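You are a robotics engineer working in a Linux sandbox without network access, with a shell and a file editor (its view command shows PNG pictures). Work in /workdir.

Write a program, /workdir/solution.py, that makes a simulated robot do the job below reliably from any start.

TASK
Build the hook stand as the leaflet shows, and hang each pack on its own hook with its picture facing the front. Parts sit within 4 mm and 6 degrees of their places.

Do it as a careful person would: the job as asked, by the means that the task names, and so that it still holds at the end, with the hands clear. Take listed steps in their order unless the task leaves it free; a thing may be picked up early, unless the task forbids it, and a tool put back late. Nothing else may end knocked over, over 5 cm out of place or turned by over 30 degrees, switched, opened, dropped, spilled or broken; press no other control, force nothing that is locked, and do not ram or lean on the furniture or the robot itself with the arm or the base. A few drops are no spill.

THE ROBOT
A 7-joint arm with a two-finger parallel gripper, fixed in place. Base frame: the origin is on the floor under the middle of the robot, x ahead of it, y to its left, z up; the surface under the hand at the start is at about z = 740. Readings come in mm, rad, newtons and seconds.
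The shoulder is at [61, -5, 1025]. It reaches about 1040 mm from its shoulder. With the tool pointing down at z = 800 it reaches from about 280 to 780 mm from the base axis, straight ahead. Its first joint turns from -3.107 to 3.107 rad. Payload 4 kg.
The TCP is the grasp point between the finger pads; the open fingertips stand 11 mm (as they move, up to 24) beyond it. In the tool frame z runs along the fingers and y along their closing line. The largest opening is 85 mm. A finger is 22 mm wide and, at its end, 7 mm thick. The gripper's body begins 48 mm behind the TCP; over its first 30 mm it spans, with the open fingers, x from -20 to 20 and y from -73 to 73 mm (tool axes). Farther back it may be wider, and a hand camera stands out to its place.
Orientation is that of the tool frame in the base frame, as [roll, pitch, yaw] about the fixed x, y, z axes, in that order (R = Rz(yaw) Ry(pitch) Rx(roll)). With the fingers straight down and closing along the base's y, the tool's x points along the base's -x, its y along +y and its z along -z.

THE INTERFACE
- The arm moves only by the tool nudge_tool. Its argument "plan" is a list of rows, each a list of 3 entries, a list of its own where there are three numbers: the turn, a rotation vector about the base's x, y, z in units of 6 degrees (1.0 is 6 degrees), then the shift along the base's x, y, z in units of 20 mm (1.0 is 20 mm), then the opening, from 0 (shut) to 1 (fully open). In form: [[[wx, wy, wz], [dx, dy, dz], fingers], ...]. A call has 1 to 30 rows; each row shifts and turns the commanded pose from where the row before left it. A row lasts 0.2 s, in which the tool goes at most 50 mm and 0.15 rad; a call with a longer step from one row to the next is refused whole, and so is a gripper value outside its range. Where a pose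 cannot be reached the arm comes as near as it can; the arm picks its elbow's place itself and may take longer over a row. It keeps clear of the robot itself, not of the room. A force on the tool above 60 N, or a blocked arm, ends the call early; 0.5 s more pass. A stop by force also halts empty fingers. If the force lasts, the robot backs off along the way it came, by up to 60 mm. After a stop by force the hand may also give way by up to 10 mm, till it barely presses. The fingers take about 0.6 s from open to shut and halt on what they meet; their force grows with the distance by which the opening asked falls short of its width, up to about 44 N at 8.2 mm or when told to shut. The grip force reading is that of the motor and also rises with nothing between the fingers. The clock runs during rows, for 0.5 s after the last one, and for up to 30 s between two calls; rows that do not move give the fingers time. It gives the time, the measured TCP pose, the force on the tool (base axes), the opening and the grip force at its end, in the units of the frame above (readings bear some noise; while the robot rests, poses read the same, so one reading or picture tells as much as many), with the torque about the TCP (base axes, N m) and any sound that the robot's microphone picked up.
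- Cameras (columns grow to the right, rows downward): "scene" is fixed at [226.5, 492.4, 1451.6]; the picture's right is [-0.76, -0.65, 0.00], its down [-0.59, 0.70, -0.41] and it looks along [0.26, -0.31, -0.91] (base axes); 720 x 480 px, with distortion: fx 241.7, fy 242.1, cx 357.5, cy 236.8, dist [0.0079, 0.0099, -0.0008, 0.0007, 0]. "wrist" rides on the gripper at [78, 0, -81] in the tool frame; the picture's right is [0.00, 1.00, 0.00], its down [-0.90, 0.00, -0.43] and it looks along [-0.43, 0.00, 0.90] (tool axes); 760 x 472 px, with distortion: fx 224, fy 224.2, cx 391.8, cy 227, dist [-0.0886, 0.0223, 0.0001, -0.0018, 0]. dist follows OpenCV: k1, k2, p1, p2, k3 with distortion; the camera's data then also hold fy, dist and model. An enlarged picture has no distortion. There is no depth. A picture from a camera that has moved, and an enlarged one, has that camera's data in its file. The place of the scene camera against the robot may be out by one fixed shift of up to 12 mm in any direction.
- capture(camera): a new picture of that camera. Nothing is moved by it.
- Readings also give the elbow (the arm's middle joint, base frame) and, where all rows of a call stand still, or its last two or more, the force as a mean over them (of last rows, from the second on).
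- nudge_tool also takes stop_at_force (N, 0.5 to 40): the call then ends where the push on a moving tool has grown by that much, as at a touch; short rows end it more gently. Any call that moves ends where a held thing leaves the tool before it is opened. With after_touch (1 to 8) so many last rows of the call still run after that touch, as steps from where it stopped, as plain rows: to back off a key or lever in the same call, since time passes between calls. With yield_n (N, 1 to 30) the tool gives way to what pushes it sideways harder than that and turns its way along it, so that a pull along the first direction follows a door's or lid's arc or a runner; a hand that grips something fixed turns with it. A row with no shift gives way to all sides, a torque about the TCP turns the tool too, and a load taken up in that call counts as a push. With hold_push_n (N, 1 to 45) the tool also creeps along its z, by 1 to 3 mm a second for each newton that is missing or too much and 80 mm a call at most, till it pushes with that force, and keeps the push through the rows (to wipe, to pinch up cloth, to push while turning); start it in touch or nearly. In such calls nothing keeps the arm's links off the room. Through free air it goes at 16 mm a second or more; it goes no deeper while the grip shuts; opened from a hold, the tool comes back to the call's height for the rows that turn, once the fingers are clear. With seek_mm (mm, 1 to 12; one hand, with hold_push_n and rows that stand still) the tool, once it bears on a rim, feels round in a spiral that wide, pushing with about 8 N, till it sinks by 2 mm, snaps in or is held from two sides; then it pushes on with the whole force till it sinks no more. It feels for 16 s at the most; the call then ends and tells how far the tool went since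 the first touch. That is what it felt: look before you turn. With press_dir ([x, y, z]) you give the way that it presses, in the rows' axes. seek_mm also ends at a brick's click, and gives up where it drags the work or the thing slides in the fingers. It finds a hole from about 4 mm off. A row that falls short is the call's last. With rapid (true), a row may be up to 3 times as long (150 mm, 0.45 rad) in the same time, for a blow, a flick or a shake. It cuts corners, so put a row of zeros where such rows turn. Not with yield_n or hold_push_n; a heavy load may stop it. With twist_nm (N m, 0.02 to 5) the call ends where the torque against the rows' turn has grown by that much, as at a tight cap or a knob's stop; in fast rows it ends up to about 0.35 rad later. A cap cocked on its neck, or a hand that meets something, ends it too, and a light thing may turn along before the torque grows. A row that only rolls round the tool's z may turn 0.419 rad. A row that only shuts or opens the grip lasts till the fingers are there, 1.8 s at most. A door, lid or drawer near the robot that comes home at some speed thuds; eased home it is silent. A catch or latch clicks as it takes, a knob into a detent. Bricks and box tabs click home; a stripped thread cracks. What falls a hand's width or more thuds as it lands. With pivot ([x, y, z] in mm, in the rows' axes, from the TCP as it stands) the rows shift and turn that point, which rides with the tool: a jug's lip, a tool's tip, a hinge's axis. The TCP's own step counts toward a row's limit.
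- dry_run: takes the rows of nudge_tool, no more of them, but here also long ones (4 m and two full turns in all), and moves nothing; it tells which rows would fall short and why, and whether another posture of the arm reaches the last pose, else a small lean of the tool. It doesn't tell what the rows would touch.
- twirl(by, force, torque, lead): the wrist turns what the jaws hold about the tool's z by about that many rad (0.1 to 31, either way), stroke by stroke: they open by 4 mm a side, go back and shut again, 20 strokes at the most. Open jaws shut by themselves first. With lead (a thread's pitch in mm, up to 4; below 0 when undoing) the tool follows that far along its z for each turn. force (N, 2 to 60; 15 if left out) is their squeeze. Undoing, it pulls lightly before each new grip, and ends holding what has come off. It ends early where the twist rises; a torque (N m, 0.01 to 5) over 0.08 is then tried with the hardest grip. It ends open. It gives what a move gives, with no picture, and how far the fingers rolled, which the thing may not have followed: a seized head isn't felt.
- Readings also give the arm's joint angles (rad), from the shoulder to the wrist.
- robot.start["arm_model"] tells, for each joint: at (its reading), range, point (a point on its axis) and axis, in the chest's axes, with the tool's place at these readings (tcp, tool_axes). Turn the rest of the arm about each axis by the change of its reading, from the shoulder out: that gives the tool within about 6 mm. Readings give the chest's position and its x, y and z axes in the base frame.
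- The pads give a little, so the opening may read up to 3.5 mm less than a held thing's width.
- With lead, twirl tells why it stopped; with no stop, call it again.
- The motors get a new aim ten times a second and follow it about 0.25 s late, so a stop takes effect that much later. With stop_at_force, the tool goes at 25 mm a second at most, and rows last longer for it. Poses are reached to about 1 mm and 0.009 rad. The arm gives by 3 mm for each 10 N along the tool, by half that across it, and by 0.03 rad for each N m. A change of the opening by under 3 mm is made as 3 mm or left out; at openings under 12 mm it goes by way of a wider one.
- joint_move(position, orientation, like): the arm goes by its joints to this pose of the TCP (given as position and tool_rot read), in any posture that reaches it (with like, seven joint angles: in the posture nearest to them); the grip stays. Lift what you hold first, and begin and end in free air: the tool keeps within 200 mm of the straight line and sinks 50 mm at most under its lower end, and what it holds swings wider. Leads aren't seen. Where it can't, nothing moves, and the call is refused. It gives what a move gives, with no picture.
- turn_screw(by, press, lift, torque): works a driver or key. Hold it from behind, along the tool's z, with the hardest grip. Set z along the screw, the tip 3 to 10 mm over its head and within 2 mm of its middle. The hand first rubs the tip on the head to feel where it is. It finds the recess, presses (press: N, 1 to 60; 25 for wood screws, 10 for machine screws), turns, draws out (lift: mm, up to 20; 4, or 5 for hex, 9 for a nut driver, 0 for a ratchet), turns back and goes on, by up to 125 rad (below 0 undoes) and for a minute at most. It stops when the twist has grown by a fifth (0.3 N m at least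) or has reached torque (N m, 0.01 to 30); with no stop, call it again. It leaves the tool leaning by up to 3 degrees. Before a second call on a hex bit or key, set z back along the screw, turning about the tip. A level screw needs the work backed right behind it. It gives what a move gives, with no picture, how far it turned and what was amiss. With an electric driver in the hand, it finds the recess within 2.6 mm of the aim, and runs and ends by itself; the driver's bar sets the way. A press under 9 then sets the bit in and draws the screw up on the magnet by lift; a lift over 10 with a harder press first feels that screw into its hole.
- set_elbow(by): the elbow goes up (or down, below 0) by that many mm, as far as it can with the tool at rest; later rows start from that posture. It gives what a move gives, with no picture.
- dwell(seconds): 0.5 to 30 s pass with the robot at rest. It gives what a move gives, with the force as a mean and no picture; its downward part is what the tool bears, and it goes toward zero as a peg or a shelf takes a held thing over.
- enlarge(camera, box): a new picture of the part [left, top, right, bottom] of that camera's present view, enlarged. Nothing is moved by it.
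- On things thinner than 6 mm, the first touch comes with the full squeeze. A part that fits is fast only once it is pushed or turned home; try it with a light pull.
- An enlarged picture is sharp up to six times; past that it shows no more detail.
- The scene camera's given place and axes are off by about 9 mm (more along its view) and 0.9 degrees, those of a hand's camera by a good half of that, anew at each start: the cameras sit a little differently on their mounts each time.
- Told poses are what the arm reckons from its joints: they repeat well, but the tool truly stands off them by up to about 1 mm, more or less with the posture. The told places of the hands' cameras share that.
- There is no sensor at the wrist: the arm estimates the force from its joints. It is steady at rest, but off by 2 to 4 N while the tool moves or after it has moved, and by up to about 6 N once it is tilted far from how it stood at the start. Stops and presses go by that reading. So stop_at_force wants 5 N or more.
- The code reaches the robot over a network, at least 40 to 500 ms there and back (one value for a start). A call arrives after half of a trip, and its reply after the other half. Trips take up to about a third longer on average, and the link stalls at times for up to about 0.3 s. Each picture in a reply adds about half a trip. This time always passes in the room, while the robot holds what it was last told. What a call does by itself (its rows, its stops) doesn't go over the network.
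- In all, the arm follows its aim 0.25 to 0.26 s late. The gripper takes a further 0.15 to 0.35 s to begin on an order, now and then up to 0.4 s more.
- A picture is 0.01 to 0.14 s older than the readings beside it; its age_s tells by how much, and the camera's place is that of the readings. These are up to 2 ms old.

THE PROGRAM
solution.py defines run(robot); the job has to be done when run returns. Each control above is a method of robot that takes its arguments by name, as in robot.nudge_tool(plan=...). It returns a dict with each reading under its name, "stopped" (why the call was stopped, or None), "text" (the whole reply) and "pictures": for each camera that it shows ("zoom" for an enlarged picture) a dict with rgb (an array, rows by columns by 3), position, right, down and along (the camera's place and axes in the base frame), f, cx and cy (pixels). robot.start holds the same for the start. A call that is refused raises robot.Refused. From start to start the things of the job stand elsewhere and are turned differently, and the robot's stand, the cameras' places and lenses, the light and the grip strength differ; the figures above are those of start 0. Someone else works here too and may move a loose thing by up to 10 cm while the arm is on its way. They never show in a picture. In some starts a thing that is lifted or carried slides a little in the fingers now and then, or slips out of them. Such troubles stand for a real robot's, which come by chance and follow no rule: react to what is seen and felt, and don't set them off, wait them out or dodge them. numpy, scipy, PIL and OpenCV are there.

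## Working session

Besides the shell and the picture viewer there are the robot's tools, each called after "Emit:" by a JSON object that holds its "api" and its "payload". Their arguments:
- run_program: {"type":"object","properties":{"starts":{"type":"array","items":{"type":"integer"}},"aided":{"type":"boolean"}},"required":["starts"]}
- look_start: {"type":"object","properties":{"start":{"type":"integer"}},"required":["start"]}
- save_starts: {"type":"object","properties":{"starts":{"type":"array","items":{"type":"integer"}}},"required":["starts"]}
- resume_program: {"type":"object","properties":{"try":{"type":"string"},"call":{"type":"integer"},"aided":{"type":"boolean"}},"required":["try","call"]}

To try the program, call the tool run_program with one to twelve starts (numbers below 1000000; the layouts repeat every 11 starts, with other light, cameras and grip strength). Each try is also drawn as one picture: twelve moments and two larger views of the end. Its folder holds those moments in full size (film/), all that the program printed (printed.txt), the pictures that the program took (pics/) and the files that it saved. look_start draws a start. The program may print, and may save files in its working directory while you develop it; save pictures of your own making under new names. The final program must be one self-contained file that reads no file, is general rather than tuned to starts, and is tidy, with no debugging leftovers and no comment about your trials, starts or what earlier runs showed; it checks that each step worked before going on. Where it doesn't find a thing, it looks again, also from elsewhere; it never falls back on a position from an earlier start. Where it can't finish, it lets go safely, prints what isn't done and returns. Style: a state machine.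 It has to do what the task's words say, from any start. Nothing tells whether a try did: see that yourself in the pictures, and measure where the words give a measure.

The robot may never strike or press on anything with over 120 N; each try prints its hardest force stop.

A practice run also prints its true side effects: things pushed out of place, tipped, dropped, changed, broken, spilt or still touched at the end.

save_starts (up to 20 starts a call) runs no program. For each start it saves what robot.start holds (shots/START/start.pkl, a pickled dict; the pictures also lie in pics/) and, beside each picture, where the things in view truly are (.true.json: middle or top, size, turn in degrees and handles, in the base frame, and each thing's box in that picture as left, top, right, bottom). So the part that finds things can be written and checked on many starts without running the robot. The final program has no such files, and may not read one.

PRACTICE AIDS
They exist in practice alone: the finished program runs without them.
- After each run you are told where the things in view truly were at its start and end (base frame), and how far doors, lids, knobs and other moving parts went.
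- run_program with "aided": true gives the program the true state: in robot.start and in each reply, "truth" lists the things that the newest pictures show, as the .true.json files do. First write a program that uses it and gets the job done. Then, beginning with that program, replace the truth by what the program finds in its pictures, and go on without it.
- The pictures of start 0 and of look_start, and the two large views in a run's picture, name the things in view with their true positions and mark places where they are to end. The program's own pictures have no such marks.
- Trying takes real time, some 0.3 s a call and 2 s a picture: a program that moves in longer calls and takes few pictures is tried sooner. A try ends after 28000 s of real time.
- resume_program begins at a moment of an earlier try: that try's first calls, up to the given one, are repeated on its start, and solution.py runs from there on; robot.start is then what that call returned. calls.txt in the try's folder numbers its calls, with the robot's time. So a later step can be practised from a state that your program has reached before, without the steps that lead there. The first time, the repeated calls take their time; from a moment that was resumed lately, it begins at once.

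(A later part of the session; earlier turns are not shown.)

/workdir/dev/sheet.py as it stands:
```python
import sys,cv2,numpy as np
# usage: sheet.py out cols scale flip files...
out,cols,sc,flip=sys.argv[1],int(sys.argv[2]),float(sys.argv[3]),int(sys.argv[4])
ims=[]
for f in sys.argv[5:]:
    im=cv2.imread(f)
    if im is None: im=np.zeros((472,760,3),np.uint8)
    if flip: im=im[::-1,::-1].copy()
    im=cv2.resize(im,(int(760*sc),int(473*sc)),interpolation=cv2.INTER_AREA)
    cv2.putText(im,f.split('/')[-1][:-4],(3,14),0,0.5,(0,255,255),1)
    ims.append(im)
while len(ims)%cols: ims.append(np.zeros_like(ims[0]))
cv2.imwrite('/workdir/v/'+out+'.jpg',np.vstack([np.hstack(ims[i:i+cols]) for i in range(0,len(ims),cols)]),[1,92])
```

```bash
cd /workdir && python3 dev/brief.py 020; grep -c . runs/020_start5/log.txt; grep -A1 "^ m" runs/020_start5/log.txt | grep -v "^--" | paste - - | sed -E 's/ +/ /g; s/ at\[[^]]*\]//' | cut -c1-150
```

```text
===== 020_start5
[INSERT green pack]  m68 foot r0.64 v798 f482 d[-0.1 -0.1 0. ] [0. 0. 0.2] err[-0.1 1. 0. ] tilt 0.0/0 yaw -58/-58
[GRIP blue pack]  m76 blue pack r0.88 v314 f633 d[-0.5 -1.4 -3.2] [ 0.9 0.4 -0.1] err[-0.6 -2. -2.9] tilt 0.9/0 yaw -17/-17
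[INSERT blue pack]  m78 blue pack r0.86 v318 f642 d[-0.2 0.3 0.7] [-0.2 0.1 -0.1] err[-0.7 -0.7 -2.7] tilt 0.3/1 yaw -58/-58
[INSERT blue pack]  m80 blue pack r0.90 v137 f641 d[ 0.3 -1. -2.4] [ 0. -0.1 0. ] err[-1.8 -1.1 -4.4] tilt 0.3/1 yaw -58/-58
[INSERT purple pack]  m88 purple pack r0.87 v314 f650 d[-0.4 -0. -0.2] [ 0.2 0.3 -0.1] err[-1.1 -0.8 -2.8] tilt 0.4/1 yaw -58/-58
[INSERT purple pack]  m90 purple pack r0.81 v177 f646 d[ 0.3 -0.7 -1.9] [ 0.9 -0.1 -0.1] err[-3.3 -2.1 -4.6] tilt 0.8/1 yaw -58/-58
[PARK] PRINT The stand is complete.
END ba(-71,5,96 y0 t1) cr(0,34,155 y0 t3) dr(72,4,96 y0 t1) ja(-1,1,96 y0 t1) lo(-0,4,147 y0 t5) lo(-73,4,147 y0 t5) lo(71,4,147 y0 t5) sq(-115,35,87 y0 t0) sq(115,34,87 y0 t0)
394
 m3 post 1 r0.94 v164 f969 d[ 0.6 -0.1 0.8] [-0. -0.6 -0.1]	 err[-0.8 -0.2 0.8] tilt 0.6/0 yaw -112/-22
 m4 post 1 r0.76 v148 f659 d[ 1. -0.3 -0.5] [-0.3 -0.4 0.1]	 err[-1.1 -0.9 0.2] tilt 0.9/0 yaw -112/-22
 m8 post 1 r0.87 v223 f664 d[-1.2 0.3 -0.5] [0.2 1. 0.1]	 err[-0.5 0.4 -0.3] tilt 1.2/1 yaw -58/32
 m9 foot r0.90 v775 f402 d[0.6 0.5 0. ] [ 0. 0. -0.1]	 err[-0.3 0. 0. ] tilt 0.0/0 yaw -58/-58
 m10 post 1 r0.84 v184 f660 d[-0.1 -0. 0.2] [ 0. -0. 0.1]	 err[-0.6 -0. -0.2] tilt 0.1/0 yaw -58/32
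 m11 post 1 r0.94 v166 f959 d[-0.4 0.6 0.8] [-0.1 0.1 -0.3]	 err[-0.5 0.5 0.8] tilt 0.1/0 yaw -58/32
 m13 post 2 r0.95 v184 f820 d[ 0.3 -0.1 0.6] [ 0.3 0. -0.1]	 err[-0.8 0.6 0.6] tilt 0.3/0 yaw -112/-22
 m14 post 2 r0.86 v210 f572 d[ 0.3 -0.5 -0.5] [-0. -0.3 0.1]	 err[-0.7 -0.4 0.1] tilt 0.5/0 yaw -112/-22
 m18 post 2 r0.85 v249 f578 d[-0.2 -0.1 -0.3] [-0.4 0.2 0.1]	 err[-0.1 -0.6 -0.1] tilt 0.5/0 yaw -58/32
 m19 foot r0.80 v1351 f469 d[ 0.5 0.5 -0. ] [-0. 0. 0.1]	 err[ 0.4 -0.1 0. ] tilt 0.0/0 yaw -58/-58
 m20 post 2 r0.82 v206 f575 d[-0. -0.2 -0.3] [-0.7 0.1 0.1]	 err[-0.9 -0.1 -0.9] tilt 0.7/0 yaw -58/32
 m21 post 2 r0.86 v183 f801 d[-0.3 -0.7 1. ] [0. 0. 0.2]	 err[-1.6 -1.2 1. ] tilt 0.1/0 yaw -58/32
 m24 crossbar r0.81 v646 f278 d[-0.2 0.3 0. ] [ 0. 0. -0.]	 err[-0.5 0.1 0.6] tilt 0.0/0 yaw 132/-48
 m25 crossbar r0.88 v459 f217 d[ 0. -0.1 -0.1] [ 0.1 -0. -0. ]	 err[-0.5 0.2 -1.1] tilt 0.0/0 yaw 132/-48
 m28 crossbar r0.85 v458 f217 d[0. 0. 0.1] [0. 0.1 0.1]	 err[ 0.3 0.5 -0.6] tilt 0.2/0 yaw -58/122
 m29 foot r0.85 v803 f389 d[-0.6 -0.3 -0. ] [-0. 0. -0.1]	 err[-0.2 0.2 0. ] tilt 0.0/0 yaw -58/-58
 m30 crossbar r0.86 v458 f217 d[0. 0. 0.1] [0. 0.1 0. ]	 err[ 0.2 0.3 -1.1] tilt 0.0/0 yaw -58/122
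 m31 crossbar r0.89 v645 f273 d[ 0.1 0.2 -0.8] [-0.4 -0. -0.2]	 err[-0.2 -0.2 -0.2] tilt 0.4/0 yaw -58/122
 m33 hook 3 r0.79 v285 f1200 d[ 1.2 0.1 -0. ] [1.3 0.3 0.1]	 err[ 0.7 -0.5 0.2] tilt 1.4/1 yaw -112/-112
 m34 hook 3 r0.73 v243 f881 d[-0. 0.1 0.4] [-0.3 0.2 0.1]	 err[ 0.8 -0.1 0.4] tilt 1.4/1 yaw -112/-112
 m36 hook 3 r0.79 v284 f875 d[ 0.6 0.2 -2.3] [-0.3 -1.2 0. ]	 err[ 1. 0.3 -1.7] tilt 1.3/1 yaw -58/-58
 m37 crossbar r0.77 v315 f287 d[-0.4 0.3 -0. ] [-0. 0. -0.1]	 err[-0.5 0.2 0.6] tilt 0.0/0 yaw -58/122
 m38 hook 3 r0.80 v247 f896 d[ 0.3 0.1 -0.2] [ 0.1 0.3 -0.1]	 err[ 0.9 0.1 -1.5] tilt 0.4/1 yaw -58/-59
 m39 hook 3 r0.79 v248 f1209 d[-0.8 0.3 -0.2] [ 1. -0.6 -0.1]	 err[0.6 0.8 1.2] tilt 1.1/2 yaw -58/-58
 m41 hook 2 r0.76 v248 f1200 d[ 0.1 0.8 -0.2] [ 0.5 -1.4 0.4]	 err[ 0.9 -0.3 0.4] tilt 1.5/1 yaw -111/-112
 m42 hook 2 r0.77 v245 f881 d[-0.7 0.3 0.4] [-0. -0.6 0.8]	 err[ 1.3 -0.3 0.6] tilt 1.9/1 yaw -110/-112
 m45 hook 2 r0.76 v284 f881 d[ 0.8 -0. -0.4] [-0.1 1. -0.3]	 err[0.7 0.7 0.7] tilt 1.0/2 yaw -58/-59
 m46 crossbar r0.82 v469 f246 d[0.4 0.3 0. ] [-0. 0. -0.]	 err[-0. -0. 0.6] tilt 0.0/0 yaw -58/122
 m47 hook 2 r0.80 v251 f881 d[ 1.3 -0. -1.3] [ 0.2 0.4 -0.2]	 err[ 1.1 0.1 -1.1] tilt 0.5/1 yaw -59/-59
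 m48 hook 2 r0.77 v267 f1190 d[ 0.9 -0.2 -0.1] [ 1.5 0.8 -0.2]	 err[0.5 0.5 1. ] tilt 1.7/2 yaw -58/-58
 m50 hook 1 r0.85 v271 f1175 d[ 1.8 0.6 -0. ] [ 1.1 -0.3 0.1]	 err[ 0. -0.7 0.3] tilt 1.2/1 yaw -112/-112
 m51 hook 1 r0.79 v247 f886 d[-0.9 -0.1 -0.7] [-0.2 0.2 -0.4]	 err[ 0.3 -0.4 -1.1] tilt 1.1/1 yaw -112/-112
 m54 hook 1 r0.73 v303 f891 d[-0. 0.2 -0.1] [-0.1 0.1 0.1]	 err[ 0.7 1.2 -1.3] tilt 0.3/0 yaw -58/-58
 m55 crossbar r0.74 v403 f213 d[-0.3 0. -0. ] [ 0. -0. -0.1]	 err[-0.2 0.3 0.6] tilt 0.0/0 yaw -58/122
 m56 hook 1 r0.83 v232 f891 d[-0.3 0.1 -0.3] [0.1 0.7 0.4]	 err[ 0.1 1. -1.3] tilt 0.9/1 yaw -58/-58
 m57 hook 1 r0.87 v269 f1190 d[ 0.7 -0.5 -0.1] [ 3.3 0.1 -0.4]	 err[0.7 0.4 0.1] tilt 3.3/3 yaw -59/-58
 m58 green pack r0.84 v353 f706 d[-0.8 0.1 -0. ] [-0. 0. -1.1]	 err[-0.9 -1.2 0. ] tilt 0.0/0 yaw 116/116
 m61 green pack r0.80 v284 f902 d[ 0.2 -1. -0. ] [0. 0. 0.5]	 err[-0.1 -0.6 -0. ] tilt 0.0/0 yaw 116/116
 m62 green pack r0.87 v339 f559 d[ 0.2 2.9 -1.8] [ 0.7 -0.1 0. ]	 err[-1.4 -0.6 -1.3] tilt 0.7/0 yaw 116/116
 m67 green pack r0.87 v342 f576 d[-0.2 -1.2 -0.7] [-1.2 0.1 0.1]	 err[ 0.3 0.2 -1.9] tilt 1.2/1 yaw -58/-58
 m68 foot r0.64 v798 f482 d[-0.1 -0.1 0. ] [0. 0. 0.2]	 err[-0.1 1. 0. ] tilt 0.0/0 yaw -58/-58
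 m69 green pack r0.89 v343 f570 d[ 0. -0.2 -0.1] [-0.2 0. -0.1]	 err[ 1. 0.6 -1.6] tilt 0.3/1 yaw -58/-58
 m70 green pack r0.87 v276 f902 d[-0.3 -1.9 -2.5] [1.7 0.1 0.3]	 err[0.2 0.1 0.5] tilt 1.7/1 yaw -58/-58
 m71 blue pack r0.93 v399 f715 d[-0.2 0.8 -0. ] [-0. -0. 0.9]	 err[-0.9 -0.9 -0. ] tilt 0.0/0 yaw 163/-17
 m75 blue pack r0.74 v281 f960 d[ 0.4 0.6 -0. ] [-0. -0. 0.1]	 err[-0.4 -0.4 -0. ] tilt 0.0/0 yaw -17/-17
 m76 blue pack r0.88 v314 f633 d[-0.5 -1.4 -3.2] [ 0.9 0.4 -0.1]	 err[-0.6 -2. -2.9] tilt 0.9/0 yaw -17/-17
 m78 blue pack r0.86 v318 f642 d[-0.2 0.3 0.7] [-0.2 0.1 -0.1]	 err[-0.7 -0.7 -2.7] tilt 0.3/1 yaw -58/-58
 m79 foot r0.70 v572 f406 d[1. 0.2 0. ] [0. 0. 0.1]	 err[0.6 0.2 0. ] tilt 0.0/0 yaw -58/-58
 m80 blue pack r0.90 v137 f641 d[ 0.3 -1. -2.4] [ 0. -0.1 0. ]	 err[-1.8 -1.1 -4.4] tilt 0.3/1 yaw -58/-58
 m81 blue pack r0.83 v175 f960 d[ 0.5 2.8 -1.2] [ 0.8 -0.1 0.2]	 err[-0.3 -0.5 -0.4] tilt 0.8/1 yaw -58/-58
 m82 purple pack r0.79 v415 f692 d[-0.8 0. 0. ] [0. 0. 2.3]	 err[ 0.2 -0.4 0. ] tilt 0.0/0 yaw 162/-18
 m84 purple pack r0.84 v280 f969 d[-0.1 -0.5 0. ] [-0. -0. 0.]	 err[ 0. -0.8 0. ] tilt 0.0/0 yaw -18/-18
 m85 purple pack r0.85 v378 f633 d[-0.1 -0.5 -3. ] [ 0.5 0. -0. ]	 err[-0.6 -2. -2.5] tilt 0.6/0 yaw -18/-18
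 m88 purple pack r0.87 v314 f650 d[-0.4 -0. -0.2] [ 0.2 0.3 -0.1]	 err[-1.1 -0.8 -2.8] tilt 0.4/1 yaw -58/-58
 m89 foot r0.72 v575 f395 d[-0.5 -0.4 -0. ] [ 0. -0. -0.1]	 err[-0. 0.4 0. ] tilt 0.0/0 yaw -58/-58
 m90 purple pack r0.81 v177 f646 d[ 0.3 -0.7 -1.9] [ 0.9 -0.1 -0.1]	 err[-3.3 -2.1 -4.6] tilt 0.8/1 yaw -58/-58
 m91 purple pack r0.84 v180 f951 d[ 0.2 3.2 -1.1] [0.8 0.1 0.2]	 err[-0.6 -0.3 -1.3] tilt 0.8/1 yaw -58/-58
 m92 foot r0.84 v884 f410 d[ 0.5 -0.1 0. ] [-0. -0. 0.1]	 err[ 0.2 -0.1 0. ] tilt 0.0/0 yaw -58/-58
 m93 purple pack r0.83 v406 f698 d[-0.3 3. 1.9] [ 1.1 0. -0.1]	 err[ 0.2 -0.3 0.6] tilt 1.9/1 yaw -58/-58
 m94 green pack r0.84 v423 f703 d[-0.8 2.5 0.3] [ 0.1 -0.2 -0.2]	 err[-0.1 0.1 -0.1] tilt 1.8/1 yaw -58/-58
 m95 blue pack r0.87 v438 f708 d[-0.1 3.8 0.7] [ 0.1 -0.1 -0.2]	 err[ 0.3 0.4 -0.6] tilt 0.9/1 yaw -58/-58
```

Emit:
{"api": "run_program", "payload": {"starts": [8,9,10,3,7], "aided": true}}

```text
start 8: the program ran to its end; ended at 866 s after 307 calls; force stops 0; side effects: none; picture: runs/021_start8/film.png
truly, at the start (base frame, mm): stand foot middle [297.0, 571.0, 761.0], turned 138.0 degrees; square post middle [558.0, 448.0, 823.0], turned -53.0 degrees; square post middle [520.0, 419.0, 823.0], turned -53.0 degrees; crossbar middle [143.0, 537.0, 752.0], turned 140.0 degrees; loop hook middle [471.0, 398.0, 771.0], turned -143.0 degrees; bag clip pack middle [139.0, 727.0, 792.0], turned -30.0 degrees; loop hook middle [424.0, 363.0, 771.0], turned -143.0 degrees; jar label pack middle [186.0, 759.0, 792.0], turned -134.0 degrees; loop hook middle [378.0, 329.0, 771.0], turned -143.0 degrees; drying sachet pack middle [101.0, 686.0, 792.0], turned -64.0 degrees; top rail middle [602.0, 164.0, 751.0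], turned -45.0 degrees; sale flash middle [634.0, 252.0, 783.0], turned -45.0 degrees; sign stem middle [705.0, 182.0, 781.0], turned 135.0 degrees; fitting block middle [687.0, 249.0, 749.0], turned -45.0 degrees; sign frame middle [716.0, 277.0, 799.0], turned -45.0 degrees; sign foot middle [808.0, 86.0, 756.0], turned -45.0 degrees
truly, at the end (base frame, mm): stand foot middle [297.0, 571.0, 761.0], turned 138.0 degrees; square post middle [189.0, 621.0, 827.0], turned 48.0 degrees; square post middle [360.0, 469.0, 827.0], turned -132.0 degrees; crossbar middle [274.0, 545.0, 895.0], turned 138.0 degrees; loop hook middle [349.0, 520.0, 888.0], turned 138.0 degrees; bag clip pack middle [351.0, 524.0, 837.0], turned 139.0 degrees; loop hook middle [294.0, 569.0, 888.0], turned 138.0 degrees; jar label pack middle [294.0, 567.0, 837.0], turned 138.0 degrees; loop hook middle [242.0, 616.0, 888.0], turned 138.0 degrees; drying sachet pack middle [102.0, 686.0, 792.0], turned -63.0 degrees
truly, parts that move: yellow mailer right inner wall turns from 90 (shut) to 0 (open) degrees: 0 at the start, 0 to 0 on the way, 0 at the end; yellow mailer right wall top turns from 90 (shut) to 0 (open) degrees: 0 at the start, 0 to 0 on the way, 0 at the end; yellow mailer right back ear turns from 90 (shut) to 0 (open) degrees: 0 at the start, 0 to 0 on the way, 0 at the end; yellow mailer right outer wall turns from 90 (shut) to 0 (open) degrees: 0 at the start, 0 to 0 on the way, 0 at the end; yellow mailer right lid wing turns from 90 (shut) to 0 (open) degrees: 0 at the start, 0 to 0 on the way, 0 at the end
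CARRY: the purple pack has left the fingers
SEEK: the purple pack is nowhere to be seen
SEEK: the purple pack is nowhere to be seen
SEEK: the purple pack is nowhere to be seen
SEEK: the purple pack is nowhere to be seen
Not in place: purple pack

start 9: the program ran to its end; ended at 415 s after 147 calls; force stops 0; side effects: none; picture: runs/021_start9/film.png
truly, at the start (base frame, mm): stand foot middle [349.0, 614.0, 761.0], turned -45.0 degrees; square post middle [556.0, 491.0, 823.0], turned -26.0 degrees; square post middle [534.0, 448.0, 823.0], turned -26.0 degrees; crossbar middle [286.0, 463.0, 752.0], turned -72.0 degrees; loop hook middle [499.0, 407.0, 771.0], turned -116.0 degrees; bag clip pack middle [177.0, 695.0, 792.0], turned -95.0 degrees; loop hook middle [473.0, 355.0, 771.0], turned -116.0 degrees; jar label pack middle [184.0, 799.0, 792.0], turned -41.0 degrees; loop hook middle [448.0, 303.0, 771.0], turned -116.0 degrees; drying sachet pack middle [161.0, 598.0, 792.0], turned -128.0 degrees; hook block middle [506.0, 390.0, 762.0], turned -116.0 degrees
truly, at the end (base frame, mm): stand foot middle [349.0, 614.0, 761.0], turned -45.0 degrees; square post middle [416.0, 650.0, 747.0], turned -133.0 degrees; square post middle [455.0, 557.0, 827.0], turned 45.0 degrees; crossbar middle [286.0, 463.0, 752.0], turned -72.0 degrees; loop hook middle [499.0, 407.0, 771.0], turned -116.0 degrees; bag clip pack middle [177.0, 695.0, 792.0], turned -95.0 degrees; loop hook middle [473.0, 355.0, 771.0], turned -116.0 degrees; jar label pack middle [184.0, 799.0, 792.0], turned -41.0 degrees; loop hook middle [448.0, 303.0, 771.0], turned -116.0 degrees; drying sachet pack middle [161.0, 598.0, 792.0], turned -128.0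 degrees
SET_FOOT: the foot is not where it was
SET_FOOT: the foot is not where it was
SET_FOOT: the foot is not where it was
INSERT: the post 1 did not go in
INSERT: the post 1 did not go in
CARRY: the post 2 has left the fingers
CARRY: the post 2 has left the fingers
Not in place: post 2, crossbar, hook 1, hook 2, hook 3, blue pack, green pack, purple pack

start 10: the program ran to its end; ended at 1013 s after 371 calls; force stops 0; side effects: none; picture: runs/021_start10/film.png
truly, at the start (base frame, mm): stand foot middle [324.0, 491.0, 761.0], turned -42.0 degrees; square post middle [550.0, 316.0, 823.0], turned -44.0 degrees; square post middle [517.0, 282.0, 823.0], turned -44.0 degrees; crossbar middle [205.0, 389.0, 752.0], turned 151.0 degrees; loop hook middle [471.0, 253.0, 771.0], turned -134.0 degrees; bag clip pack middle [141.0, 578.0, 792.0], turned -10.0 degrees; loop hook middle [431.0, 211.0, 771.0], turned -134.0 degrees; jar label pack middle [210.0, 637.0, 792.0], turned 71.0 degrees; loop hook middle [391.0, 169.0, 771.0], turned -134.0 degrees; drying sachet pack middle [67.0, 570.0, 792.0], turned 112.0 degrees; hook block middle [473.0, 235.0, 762.0], turned -134.0 degrees; leaflet middle [435.0, 663.0, 873.0], turned -39.0 degrees
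truly, at the end (base frame, mm): stand foot middle [324.0, 491.0, 761.0], turned -42.0 degrees; square post middle [261.0, 593.0, 827.0], turned 49.0 degrees; square post middle [433.0, 441.0, 827.0], turned -131.0 degrees; crossbar middle [347.0, 517.0, 895.0], turned -41.0 degrees; loop hook middle [272.0, 542.0, 887.0], turned -41.0 degrees; bag clip pack middle [272.0, 540.0, 836.0], turned -41.0 degrees; loop hook middle [326.0, 494.0, 887.0], turned -41.0 degrees; jar label pack middle [327.0, 493.0, 836.0], turned -42.0 degrees; loop hook middle [380.0, 446.0, 887.0], turned -41.0 degrees; drying sachet pack middle [380.0, 446.0, 836.0], turned -42.0 degrees
truly, parts that move: yellow mailer right lid wing turns from 90 (shut) to 0 (open) degrees: 0 at the start, 0 to 0 on the way, 0 at the end
CARRY: the post 1 has left the fingers
INSERT: the purple pack did not go in
INSERT: the purple pack did not go in
INSERT: the purple pack did not go in
INSERT: cannot make out the purple pack in the fingers
INSERT: the blue pack did not go in
INSERT: the blue pack did not go in
INSERT: cannot make out the blue pack in the fingers
CARRY: the blue pack has left the fingers
The stand is complete.

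start 3: the program ran to its end; ended at 688 s after 272 calls; force stops 0; side effects: none; picture: runs/021_start3/film.png
truly, at the start (base frame, mm): stand foot middle [460.0, 511.0, 761.0], turned 145.0 degrees; square post middle [673.0, 322.0, 823.0], turned -56.0 degrees; square post middle [633.0, 295.0, 823.0], turned -56.0 degrees; crossbar middle [309.0, 375.0, 752.0], turned -41.0 degrees; loop hook middle [582.0, 277.0, 771.0], turned -146.0 degrees; bag clip pack middle [202.0, 590.0, 792.0], turned -68.0 degrees; loop hook middle [534.0, 245.0, 771.0], turned -146.0 degrees; jar label pack middle [279.0, 615.0, 792.0], turned -25.0 degrees; loop hook middle [486.0, 213.0, 771.0], turned -146.0 degrees; drying sachet pack middle [266.0, 523.0, 792.0], turned -61.0 degrees; hook block middle [579.0, 259.0, 762.0], turned -146.0 degrees; sale flash middle [740.0, 146.0, 783.0], turned -45.0 degrees
truly, at the end (base frame, mm): stand foot middle [451.0, 499.0, 761.0], turned 145.0 degrees; square post middle [336.0, 537.0, 827.0], turned -125.0 degrees; square post middle [525.0, 405.0, 827.0], turned -125.0 degrees; crossbar middle [431.0, 471.0, 895.0], turned -35.0 degrees; loop hook middle [507.0, 455.0, 887.0], turned 145.0 degrees; bag clip pack middle [509.0, 457.0, 836.0], turned 145.0 degrees; loop hook middle [448.0, 496.0, 887.0], turned 145.0 degrees; jar label pack middle [447.0, 495.0, 836.0], turned 145.0 degrees; loop hook middle [389.0, 538.0, 887.0], turned 145.0 degrees; drying sachet pack middle [391.0, 541.0, 836.0], turned 145.0 degrees
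truly, parts that move: yellow mailer right inner wall turns from 90 (shut) to 0 (open) degrees: 0 at the start, 0 to 0 on the way, 0 at the end; yellow mailer right back ear turns from 90 (shut) to 0 (open) degrees: 0 at the start, 0 to 0 on the way, 0 at the end; yellow mailer right lid wing turns from 90 (shut) to 0 (open) degrees: 0 at the start, 0 to 0 on the way, 0 at the end; yellow mailer right outer wall turns from 90 (shut) to 0 (open) degrees: 0 at the start, 0 to 0 on the way, 0 at the end
The stand is complete.

start 7: the program ran to its end; ended at 645 s after 279 calls; force stops 0; side effects: none; picture: runs/021_start7/film.png
truly, at the start (base frame, mm): stand foot middle [395.0, 550.0, 761.0], turned 160.0 degrees; square post middle [621.0, 385.0, 823.0], turned -44.0 degrees; square post middle [587.0, 351.0, 823.0], turned -44.0 degrees; crossbar middle [322.0, 426.0, 752.0], turned -43.0 degrees; loop hook middle [541.0, 323.0, 771.0], turned -134.0 degrees; bag clip pack middle [199.0, 650.0, 792.0], turned -75.0 degrees; loop hook middle [501.0, 282.0, 771.0], turned -134.0 degrees; jar label pack middle [237.0, 712.0, 792.0], turned -56.0 degrees; loop hook middle [460.0, 240.0, 771.0], turned -134.0 degrees; drying sachet pack middle [159.0, 528.0, 792.0], turned -34.0 degrees; hook block middle [542.0, 305.0, 762.0], turned -134.0 degrees
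truly, at the end (base frame, mm): stand foot middle [381.0, 535.0, 761.0], turned 159.0 degrees; square post middle [262.0, 543.0, 827.0], turned -111.0 degrees; square post middle [477.0, 462.0, 827.0], turned -111.0 degrees; crossbar middle [370.0, 502.0, 895.0], turned -21.0 degrees; loop hook middle [313.0, 557.0, 887.0], turned 159.0 degrees; bag clip pack middle [447.0, 504.0, 836.0], turned 160.0 degrees; loop hook middle [448.0, 505.0, 887.0], turned 159.0 degrees; jar label pack middle [381.0, 534.0, 836.0], turned 159.0 degrees; loop hook middle [380.0, 531.0, 887.0], turned 159.0 degrees; drying sachet pack middle [314.0, 558.0, 836.0], turned 159.0 degrees
CARRY: the foot is not where it was
The stand is complete.
```

```bash
cd /workdir && python3 dev/brief.py 021_start8 021_start9 | cut -c1-190
```

```text
===== 021_start8
[CALIBRATE]  #1 t2 nudge n6 gNone p[ 458.6 34.2 1130.5] F[1.2 0.2 0.3] w85.2 f0.0 dq2.22 e-16 
[INSERT hook 3]  m33 hook 3 r0.85 v284 f862 d[ 2.9 0.2 -12. ] [-0.1 2.2 -0.4] err[-2.5 1.6 -1.3] tilt 2.4/2 yaw 138/138
[CARRY purple pack]  #156 t353 nudge n30 gNone p[101. 679. 951.2] F[-0.5 -0.6 0.5] w43.1 f0.0 dq0.84 e7 stopped in row 5: the held thing left the tool
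[CARRY purple pack] PRINT CARRY: the purple pack has left the fingers
[SEEK purple pack]  seek61 purple pack spot [101.8 682.2 800. ] n3 None [([102.0, 686.0, 792.0], 0)]
[SEEK purple pack] PRINT SEEK: the purple pack is nowhere to be seen
[SEEK purple pack]  seek62 purple pack spot [101.7 683.2 800. ] n3 None [([102.0, 686.0, 792.0], 0)]
[SEEK purple pack] PRINT SEEK: the purple pack is nowhere to be seen
[SEEK purple pack]  seek63 purple pack spot [102. 683.1 800. ] n3 None [([102.0, 686.0, 792.0], 0)]
[SEEK purple pack] PRINT SEEK: the purple pack is nowhere to be seen
[SEEK purple pack]  seek64 purple pack spot [101.9 683.7 800. ] n3 None [([102.0, 686.0, 792.0], 0)]
[SEEK purple pack] PRINT SEEK: the purple pack is nowhere to be seen
[INSERT blue pack]  m75 foot r0.67 v879 f460 d[0. 0.1 0. ] [-0. -0. 0.] err[-0.4 1.2 -0. ] tilt 0.0/0 yaw 139/138
[CHOOSE blue pack]  plan green pack slot None lean 30 cost 30.0 w46 open 68/68 spot [210.1 476.9 740. ] up [0. 0. 1.]
[CARRY green pack]  w81 foot r0.68 v854 f412 d[ 0.9 0.2 -0. ] [0. 0. 0.1] at[295.8 572.6 761. ]
[INSERT green pack]  m91 foot r0.71 v708 f492 d[-0.5 4.7 0. ] [-0. -0. 0.] err[-3.2 -2.7 -0. ] tilt 0.0/0 yaw 139/138
[STRAIGHTEN]  m94 foot r0.68 v863 f405 d[ 1. -4.8 -0. ] [-0. -0. -0.1] err[-0.7 1.5 -0. ] tilt 0.0/0 yaw 139/138
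[REVIEW]  m95 green pack r0.85 v412 f708 d[-1.3 6.8 0.9] [-0. -0.2 0.1] err[-0.5 -0.1 0. ] tilt 1.5/1 yaw 139/138
[PARK] PRINT Not in place: purple pack
END ba(-72,-1,97 y1 t1) cr(-0,35,155 y0 t1) dr(222,45,52 y159 t0) ja(-0,5,97 y0 t1) lo(-73,3,148 y0 t3) lo(1,3,148 y0 t3) lo(71,3,148 y0 t3) sq(-115,34,87 y0 t0) sq(114,35,87 y0 t0)
===== 021_start9
[SET_FOOT purple pack]  m4 foot r0.57 v1292 f357 d[-0.1 0.9 0. ] [ 0. -0. -0.] err[-0.7 -0.4 -0. ] tilt 0.0/0 yaw -45/-45
[SET_FOOT purple pack] PRINT SET_FOOT: the foot is not where it was
[SET_FOOT purple pack]  m8 foot r0.59 v1289 f356 d[-0.1 0.9 0. ] [ 0. 0. -0.] err[-0.7 -0.3 -0. ] tilt 0.0/0 yaw -45/-45
[SET_FOOT purple pack] PRINT SET_FOOT: the foot is not where it was
[SET_FOOT purple pack]  m12 foot r0.60 v1290 f356 d[-0.2 0.8 0. ] [-0. 0. -0.1] err[-0.7 -0.3 -0. ] tilt 0.0/0 yaw -45/-45
[SET_FOOT purple pack] PRINT SET_FOOT: the foot is not where it was
[APPROACH post 1]  w13 hook block r0.69 v966 f412 d[-0.9 0.6 0. ] [ 0. 0. -0.2] at[505.1 390.1 762.5]
[INSERT post 1]  m19 post 1 r0.75 v202 f680 d[-0. 0.3 -4.2] [ 3.6 0.1 -0. ] err[-0.6 -0.5 -5.1] tilt 3.5/0 yaw -45/45
[INSERT post 1] PRINT INSERT: the post 1 did not go in
[INSERT post 1]  m20 post 1 r0.75 v218 f658 d[-0. -0.1 0.1] [-0.2 0. 0. ] err[-0.9 0. -5.6] tilt 3.2/0 yaw -45/45
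[INSERT post 1]  m21 foot r0.69 v1068 f623 d[ 0.5 -0.2 -0. ] [ 0. -0. -0.] err[-0.6 -1.6 -0. ] tilt 0.0/0 yaw -45/-45
[INSERT post 1]  #76 t197 nudge n11 g14.0 p[457.9 558.5 923.6] F[ 0.2 -1.6 1.7] w14.8 f42.8 dq0.07 e40 stopped in row 7: the force on the tool changed by as much as was asked
[INSERT post 1]  m22 post 1 r0.75 v210 f658 d[ 0. -2.7 1.1] [-3.1 -0. 0. ] err[-2.2 -1.6 -4.6] tilt 3.1/4 yaw -45/45
[INSERT post 1] PRINT INSERT: the post 1 did not go in
[INSERT post 1]  m23 post 1 r0.76 v209 f688 d[-0. 0. 0.1] [-0. 0. 0.] err[-2.3 -1.7 -4.3] tilt 3.2/4 yaw -45/45
[INSERT post 1]  m24 foot r0.66 v1119 f629 d[-0.6 0.5 -0. ] [-0. -0. 0.1] err[-0.7 -0.8 -0. ] tilt 0.0/0 yaw -45/-45
[INSERT post 1]  m25 post 1 r0.73 v209 f688 d[-0. 2.6 -1.2] [3. 0. 0.] err[-0.4 -0. -5.6] tilt 2.7/1 yaw -45/45
[CARRY post 2]  #96 t232 nudge n18 gNone p[ 429.5 579.2 1077.6] F[-0.5 1.7 0. ] w0.0 f34.8 dq0.21 e8 stopped in row 11: the held thing left the tool
[CARRY post 2] PRINT CARRY: the post 2 has left the fingers
[SEEK post 2]  seek30 post 2 spot [478.6 530.7 800. ] n3 r0.90 at [478. 530.6 814.2] tilt 0 [([479.0, 531.0, 815.0], 0)]
[SEEK post 2]  cpu 37.0
[CARRY post 2]  #126 t333 nudge n29 gNone p[ 331.6 666.2 1074.4] F[-0.3 0.5 -1.2] w0.0 f34.5 dq0.14 e12 stopped in row 11: the held thing left the tool
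[CARRY post 2] PRINT CARRY: the post 2 has left the fingers
[SEEK post 2]  seek34 post 2 spot [400.7 659.2 748. ] n3 r0.83 at [415.3 649.7 746.4] tilt 90 [([416.0, 650.0, 747.0], 90)]
[SEEK post 2]  cpu 33.8
[PARK] PRINT Not in place: post 2, crossbar, hook 1, hook 2, hook 3, blue pack, green pack, purple pack
END ba(-179,-64,52 y310 t0) cr(62,-151,12 y-27 t0) dr(-122,-144,52 y277 t0) ja(-247,14,52 y4 t0) lo(252,-40,31 y289 t1) lo(271,-95,31 y289 t1) lo(290,-150,31 y289 t1) sq(115,35,87 y0 t0) sq(
```

```bash
cd /workdir && python3 dev/sheet.py a 2 0.9 0 runs/021_start9/m004.jpg runs/021_start8/m091.jpg runs/021_start9/m019.jpg runs/021_start9/m022.jpg; python3 dev/brief.py 021_start10 021_start3 021_start7 | cut -c1-190
```

```text
===== 021_start10
[FIND_FOOT]  #8 t20 nudge n10 gNone p[ -40. 427.8 1270. ] F[ 0.9 2.1 -0.3] w85.1 f0.1 dq1.39 e12 
[FIND_FOOT]  #9 t21 set_e n0 gNone p[ -39.8 427.9 1270. ] F[ 0.9 2.1 -0.3] w85.1 f0.1 dq1.39 e12 
[SURVEY]  #11 t24 nudge n6 gNone p[ 77.5 440.3 1269.9] F[-0.3 0.4 0.3] w85.1 f0.0 dq1.37 e12 
[CARRY post 1]  #26 t70 nudge n30 gNone p[ 353.6 530.7 1081. ] F[-0.1 1.6 1.1] w0.0 f29.7 dq0.51 e18 stopped in row 24: the held thing left the tool
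[CARRY post 1] PRINT CARRY: the post 1 has left the fingers
[SEEK post 1]  seek4 post 1 spot [330.2 587.7 748. ] n3 r0.79 at [329.5 591.5 747.9] tilt 90 [([330.0, 591.0, 747.0], 90)]
[SEEK post 1]  cpu 30.6
[GRIP green pack]  m70 green pack r0.56 v407 f606 d[-0.4 0.3 1.2] [0.9 0.4 0. ] err[ 1.9 -0.5 7. ] tilt 0.7/0 yaw 70/70
[GRIP green pack]  m71 green pack r0.87 v386 f415 d[-0.5 0.8 -6.8] [0.9 0.4 0.1] err[ 1.5 -0.4 -1.1] tilt 0.6/0 yaw 71/70
[INSERT purple pack]  m89 purple pack r0.62 v207 f707 d[ 0.3 -1. -0.4] [-0.3 -0.2 -0. ] err[-0.4 -0.8 -1. ] tilt 0.8/1 yaw -42/-42
[INSERT purple pack]  m90 purple pack r0.74 v144 f464 d[-0.5 -3.3 -6.4] [-3. 1. -0.5] err[-0.2 -0.9 -7. ] tilt 3.6/1 yaw -42/-42
[INSERT purple pack] PRINT INSERT: the purple pack did not go in
[INSERT purple pack]  m91 purple pack r0.86 v373 f773 d[0.3 2.3 6.6] [ 2.6 -0.9 0.2] err[-0.2 -0.5 -0.9] tilt 0.8/1 yaw -42/-42
[INSERT purple pack]  m93 purple pack r0.56 v226 f707 d[ 0.3 -0.2 -0.1] [-0.1 -0.2 0.1] err[-0.6 -0.4 -1.5] tilt 0.2/1 yaw -42/-41
[INSERT purple pack]  m94 purple pack r0.68 v158 f464 d[-0.1 -2.6 -6.5] [-2.6 -0. 0. ] err[-1. -0.3 -7.9] tilt 2.6/1 yaw -42/-41
[INSERT purple pack] PRINT INSERT: the purple pack did not go in
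[INSERT purple pack]  m95 purple pack r0.87 v373 f779 d[0.2 2.3 6.5] [ 2.6 -0.1 0.1] err[-0.5 -0.3 -1.2] tilt 0.2/1 yaw -41/-41
[INSERT purple pack]  m97 purple pack r0.66 v58 f707 d[ 0.3 -16.4 -12.7] [-15. -0.1 0. ] err[ -2.4 -3.5 -15. ] tilt 15.0/1 yaw -41/-41
[INSERT purple pack] PRINT INSERT: the purple pack did not go in
[INSERT purple pack]  m98 purple pack r0.50 v264 f1042 d[ 0.2 12.3 -6.3] [ 5.3 -0.1 -0.2] err[ 1.5 1. -23. ] tilt 9.6/1 yaw -42/-41
[INSERT purple pack]  m99 purple pack r0.38 v283 f595 d[ 3.7 -81.6 -17.4] [-31. -1.1 0.5] err[-39.6 -49.3 -24.7] tilt 46.0/1 yaw -40/-41
[INSERT purple pack] PRINT INSERT: cannot make out the purple pack in the fingers
[INSERT purple pack]  m103 purple pack r0.48 v252 f1042 d[ 0.2 2.1 -7.1] [ 0.2 -0.1 0. ] err[ 4.6 3.5 -17.7] tilt 0.0/10 yaw -41/-41
[INSERT purple pack]  m104 purple pack r0.87 v360 f595 d[-0.4 4.8 9.7] [10.4 0.2 0. ] err[ 0. -1.1 -1.8] tilt 10.2/10 yaw -41/-41
[CHOOSE purple pack]  plan purple pack slot None lean 4 cost 15.0 w46 open 0/68 spot [233.8 404.2 740. ] up [0. 0. 1.]
[INSERT blue pack]  m116 blue pack r0.88 v371 f676 d[-0.1 0.2 -9.1] [ 0.1 0.1 -0.2] err[-1. -0.3 -1.9] tilt 0.4/0 yaw -42/-42
[INSERT blue pack]  m117 foot r0.69 v609 f409 d[-0.1 -0.1 0. ] [ 0. -0. -0.] err[ 0. 0.4 -0. ] tilt 0.0/0 yaw -42/-42
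[INSERT blue pack]  m118 blue pack r0.69 v158 f734 d[ 0.3 -2.4 -5.3] [-3.8 -0.1 0.2] err[ 0.5 0.2 -6.5] tilt 4.0/1 yaw -41/-42
[INSERT blue pack] PRINT INSERT: the blue pack did not go in
[INSERT blue pack]  m119 blue pack r0.90 v371 f818 d[-0.3 2. 5.6] [ 3.8 0.1 -0.2] err[-0.8 -0.7 -1.7] tilt 0.1/1 yaw -42/-41
[INSERT blue pack]  m121 blue pack r0.86 v76 f734 d[ -1.8 -10.1 -25.7] [-5.3 0.2 -0.1] err[ -5.8 -4. -27.2] tilt 5.4/1 yaw -42/-42
[INSERT blue pack] PRINT INSERT: the blue pack did not go in
[INSERT blue pack]  m122 blue pack r0.56 v335 f957 d[-0.2 0.8 2.8] [ 1.7 0. -0.1] err[ -6. -4.1 -24.7] tilt 3.7/1 yaw -42/-42
[INSERT blue pack]  m123 blue pack r0.40 v229 f567 d[ 2.1 -105.1 -15.6] [-38. -0.4 0. ] err[-54.3 -61.1 -47.2] tilt 43.4/1 yaw -41/-42
[INSERT blue pack] PRINT INSERT: cannot make out the blue pack in the fingers
[CARRY blue pack]  #286 t763 nudge n21 gNone p[ 371.8 383.6 1176.7] F[0.2 0.7 1.8] w42.8 f0.0 dq0.12 e37 stopped in row 8: the held thing left the tool
[CARRY blue pack] PRINT CARRY: the blue pack has left the fingers
[SEEK blue pack]  seek124 blue pack spot [482.8 347.2 775. ] n3 r0.84 at [466.7 354. 760.9] tilt 79 [([466.0, 354.0, 761.0], 79)]
[SEEK blue pack]  cpu 28.6
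[INSERT purple pack]  m133 purple pack r0.88 v361 f681 d[ -0.6 -0.3 -19.2] [-0.2 0.4 0.3] err[-0.4 -0.1 -1. ] tilt 0.6/1 yaw -41/-41
[PARK] PRINT The stand is complete.
END ba(-71,2,96 y1 t1) cr(-0,35,155 y1 t3) dr(72,4,96 y0 t1) ja(1,3,96 y0 t1) lo(-1,4,147 y1 t5) lo(-73,3,147 y1 t5) lo(72,4,147 y1 t5) sq(-115,34,87 y1 t0) sq(114,36,87 y1 t180)
===== 021_start3
[SURVEY]  cpu 27.2
[SET_FOOT purple pack]  w1 hook block r0.68 v678 f412 d[-1.5 0.8 -0. ] [-0. -0. -0.7] at[580.7 260.3 762.5]
[GRIP purple pack]  m69 purple pack r0.53 v404 f588 d[-0. -2.4 2.5] [-1.6 0. 0. ] err[1. 1.1 7.3] tilt 0.9/0 yaw -61/-61
[GRIP purple pack]  m70 purple pack r0.84 v407 f407 d[ 0. -2.6 -5.5] [-1.2 -0. 0.1] err[ 0.6 0.8 -0.7] tilt 0.4/0 yaw -61/-61
[CHOOSE blue pack]  plan green pack slot None lean 0 cost 0.0 w46 open 68/68 spot [368.5 393.5 740. ] up [0. 0. 1.]
[INSERT green pack]  m100 foot r0.80 v719 f510 d[0.5 3.9 0. ] [ 0. -0. -0.] err[-3.3 -4. 0. ] tilt 0.0/0 yaw 145/145
[REVIEW]  m105 green pack r0.69 v269 f903 d[-0.8 0.2 -1.1] [-4.1 1.3 -0.2] err[ 0.7 1. -0.8] tilt 2.8/1 yaw 145/145
[PARK] PRINT The stand is complete.
END ba(-72,1,96 y0 t1) cr(0,34,155 y0 t3) dr(73,0,96 y0 t1) ja(1,6,96 y0 t1) lo(-71,4,147 y0 t5) lo(1,4,147 y0 t5) lo(73,4,147 y0 t5) sq(-115,35,87 y0 t0) sq(116,35,87 y0 t0)
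===== 021_start7
[APPROACH post 1]  w9 hook block r0.67 v436 f412 d[-3.6 -0.3 0. ] [ 0. -0. -0.] at[545. 307. 762.5]
[INSERT hook 3]  m42 hook 3 r0.68 v262 f993 d[-0.1 -0.1 0.5] [-0.1 0.7 0.1] err[ 0.2 -1.7 1. ] tilt 0.9/0 yaw 159/159
[CARRY purple pack]  w66 foot r0.63 v985 f412 d[-0.8 -1.8 -0. ] [ 0. 0. -0.2] at[383.2 536. 761. ]
[INSERT purple pack]  m70 foot r0.64 v827 f514 d[-0.2 2. 0. ] [-0. 0. 0.] err[ 0.3 -2.4 0. ] tilt 0.0/0 yaw 159/159
[CARRY blue pack]  w77 foot r0.69 v639 f412 d[ 0.2 -4.5 -0. ] [ 0. -0. -0.3] at[382.7 536.9 761. ]
[INSERT blue pack]  m79 foot r0.72 v646 f515 d[0.2 4.8 0. ] [ 0. 0. -0.3] err[-1.5 -6.8 0. ] tilt 0.0/0 yaw 159/159
[CHOOSE blue pack]  plan green pack slot None lean 10 cost 10.0 w46 open 68/68 spot [254. 394.9 740. ] up [0. 0. 1.]
[APPROACH green pack]  w82 foot r0.63 v624 f412 d[-2.1 -5.2 -0. ] [-0. -0. 0.] at[383.3 532.3 761. ]
[GRIP green pack]  m85 green pack r0.82 v364 f569 d[ 0.1 2.9 -0.8] [ 0.5 -0.1 -0. ] err[ 2.9 1. -0.7] tilt 0.4/0 yaw -56/-56
[CARRY green pack]  w86 foot r0.77 v607 f412 d[-0. -7.8 -0. ] [-0. 0. 0.2] at[382.3 535.5 761. ]
[CARRY green pack] PRINT CARRY: the foot is not where it was
[CHOOSE green pack]  plan green pack slot None lean 9 cost 10.0 w46 open 0/68 spot [266.7 422.1 740. ] up [0. 0. 1.]
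[SET_DOWN green pack]  #239 t562 nudge n14 g6 p[270.5 420.9 817.5] F[-1.4 0.2 2.5] w45.1 f8.8 dq0.10 e54 stopped in row 14: the force on the tool changed by as much as was asked
[CARRY green pack]  w94 foot r0.62 v726 f412 d[ 0.7 -2.3 -0. ] [-0. -0. 0.1] at[382.3 536.6 761. ]
[INSERT green pack]  m97 green pack r0.91 v315 f685 d[ 0.2 0.2 -0.3] [-0.1 -0.1 0. ] err[-0.7 -2.7 -1.9] tilt 0.1/1 yaw 159/159
[REVIEW]  m102 blue pack r0.85 v267 f878 d[ 0.6 6.9 -0.4] [ 0.2 -0. -0.1] err[ 0.1 0.4 -0.2] tilt 1.2/1 yaw 159/160
[PARK] PRINT The stand is complete.
END ba(-73,5,96 y1 t1) cr(-2,35,155 y0 t3) dr(71,3,96 y0 t1) ja(-0,1,96 y0 t1) lo(-0,4,147 y0 t5) lo(-73,4,147 y0 t5) lo(71,4,147 y0 t5) sq(-116,34,87 y0 t0) sq(114,35,87 y0 t0)
```

View /workdir/v/a.jpg

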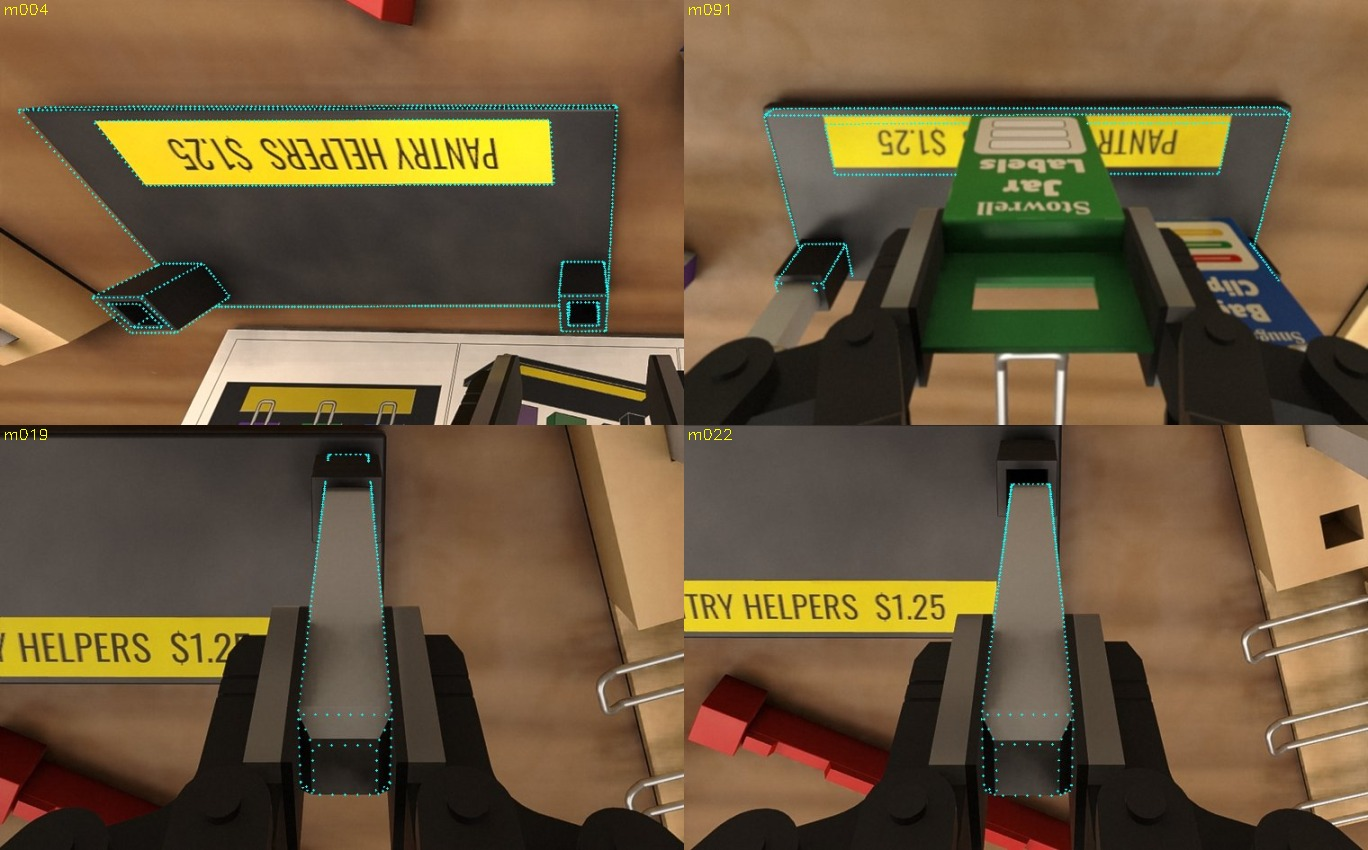

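```bash
cd /workdir && grep -n -B9 -A6 " m70 " runs/021_start10/log.txt | cut -c1-170; python3 dev/sheet.py a 3 0.6 0 runs/021_start10/m{070,071,089,090,097,118,121}.jpg runs/021_start7/m079.jpg runs/021_start3/m100.jpg
```

```text
282- w68 purple pack r0.80 v356 f412 d[-0.2  0.1  0. ] [ 0.  -0.   0.1] at[ 67.1 570.2 792. ]
283-   #170 t460 nudge n6 g15 p[210.3 637.6 888.1] F[0.  0.9 0.2] w68.0 f0.1 dq0.66 e50 
284- m69 green pack r0.91 v285 f932 d[ 0.3 -0.  -0. ] [ 0.  -0.  -0.2] at[210.1 637.8 792. ]
285-      err[0.1 0.8 0. ] tilt 0.0/0 yaw 71/71
286- facing green pack True
287-GRIP green pack
288-   #172 t462 nudge n1 gNone p[210.2 637.7 888. ] F[-0.8  0.7  0.7] w68.0 f0.0 dq0.65 e49 
289-   #173 t466 nudge n11 g10 p[211.  638.1 823.3] F[0.  1.  6.7] w68.0 f0.0 dq0.62 e63 
290-   #174 t468 nudge n2 gNone p[211.3 638.6 823.5] F[0.5 0.9 6.3] w45.5 f8.0 dq0.63 e63 
291: m70 green pack r0.56 v407 f606 d[-0.4  0.3  1.2] [0.9 0.4 0. ] at[211.9 638.5 799. ]
292-      err[ 1.9 -0.5  7. ] tilt 0.7/0 yaw 70/70
293- m71 green pack r0.87 v386 f415 d[-0.5  0.8 -6.8] [0.9 0.4 0.1] at[211.5 638.6 790.9]
294-      err[ 1.5 -0.4 -1.1] tilt 0.6/0 yaw 71/70
295-   #177 t473 nudge n6 g14 p[211.2 638.6 843. ] F[-0.9  2.  -1.1] w45.5 f7.4 dq0.63 e60 
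296-CARRY green pack
297-   #178 t480 nudge n30 gNone p[ 284.3  501.5 1025.6] F[-2.4  1.1 -0.4] w45.5 f7.4 dq0.47 e57 
```

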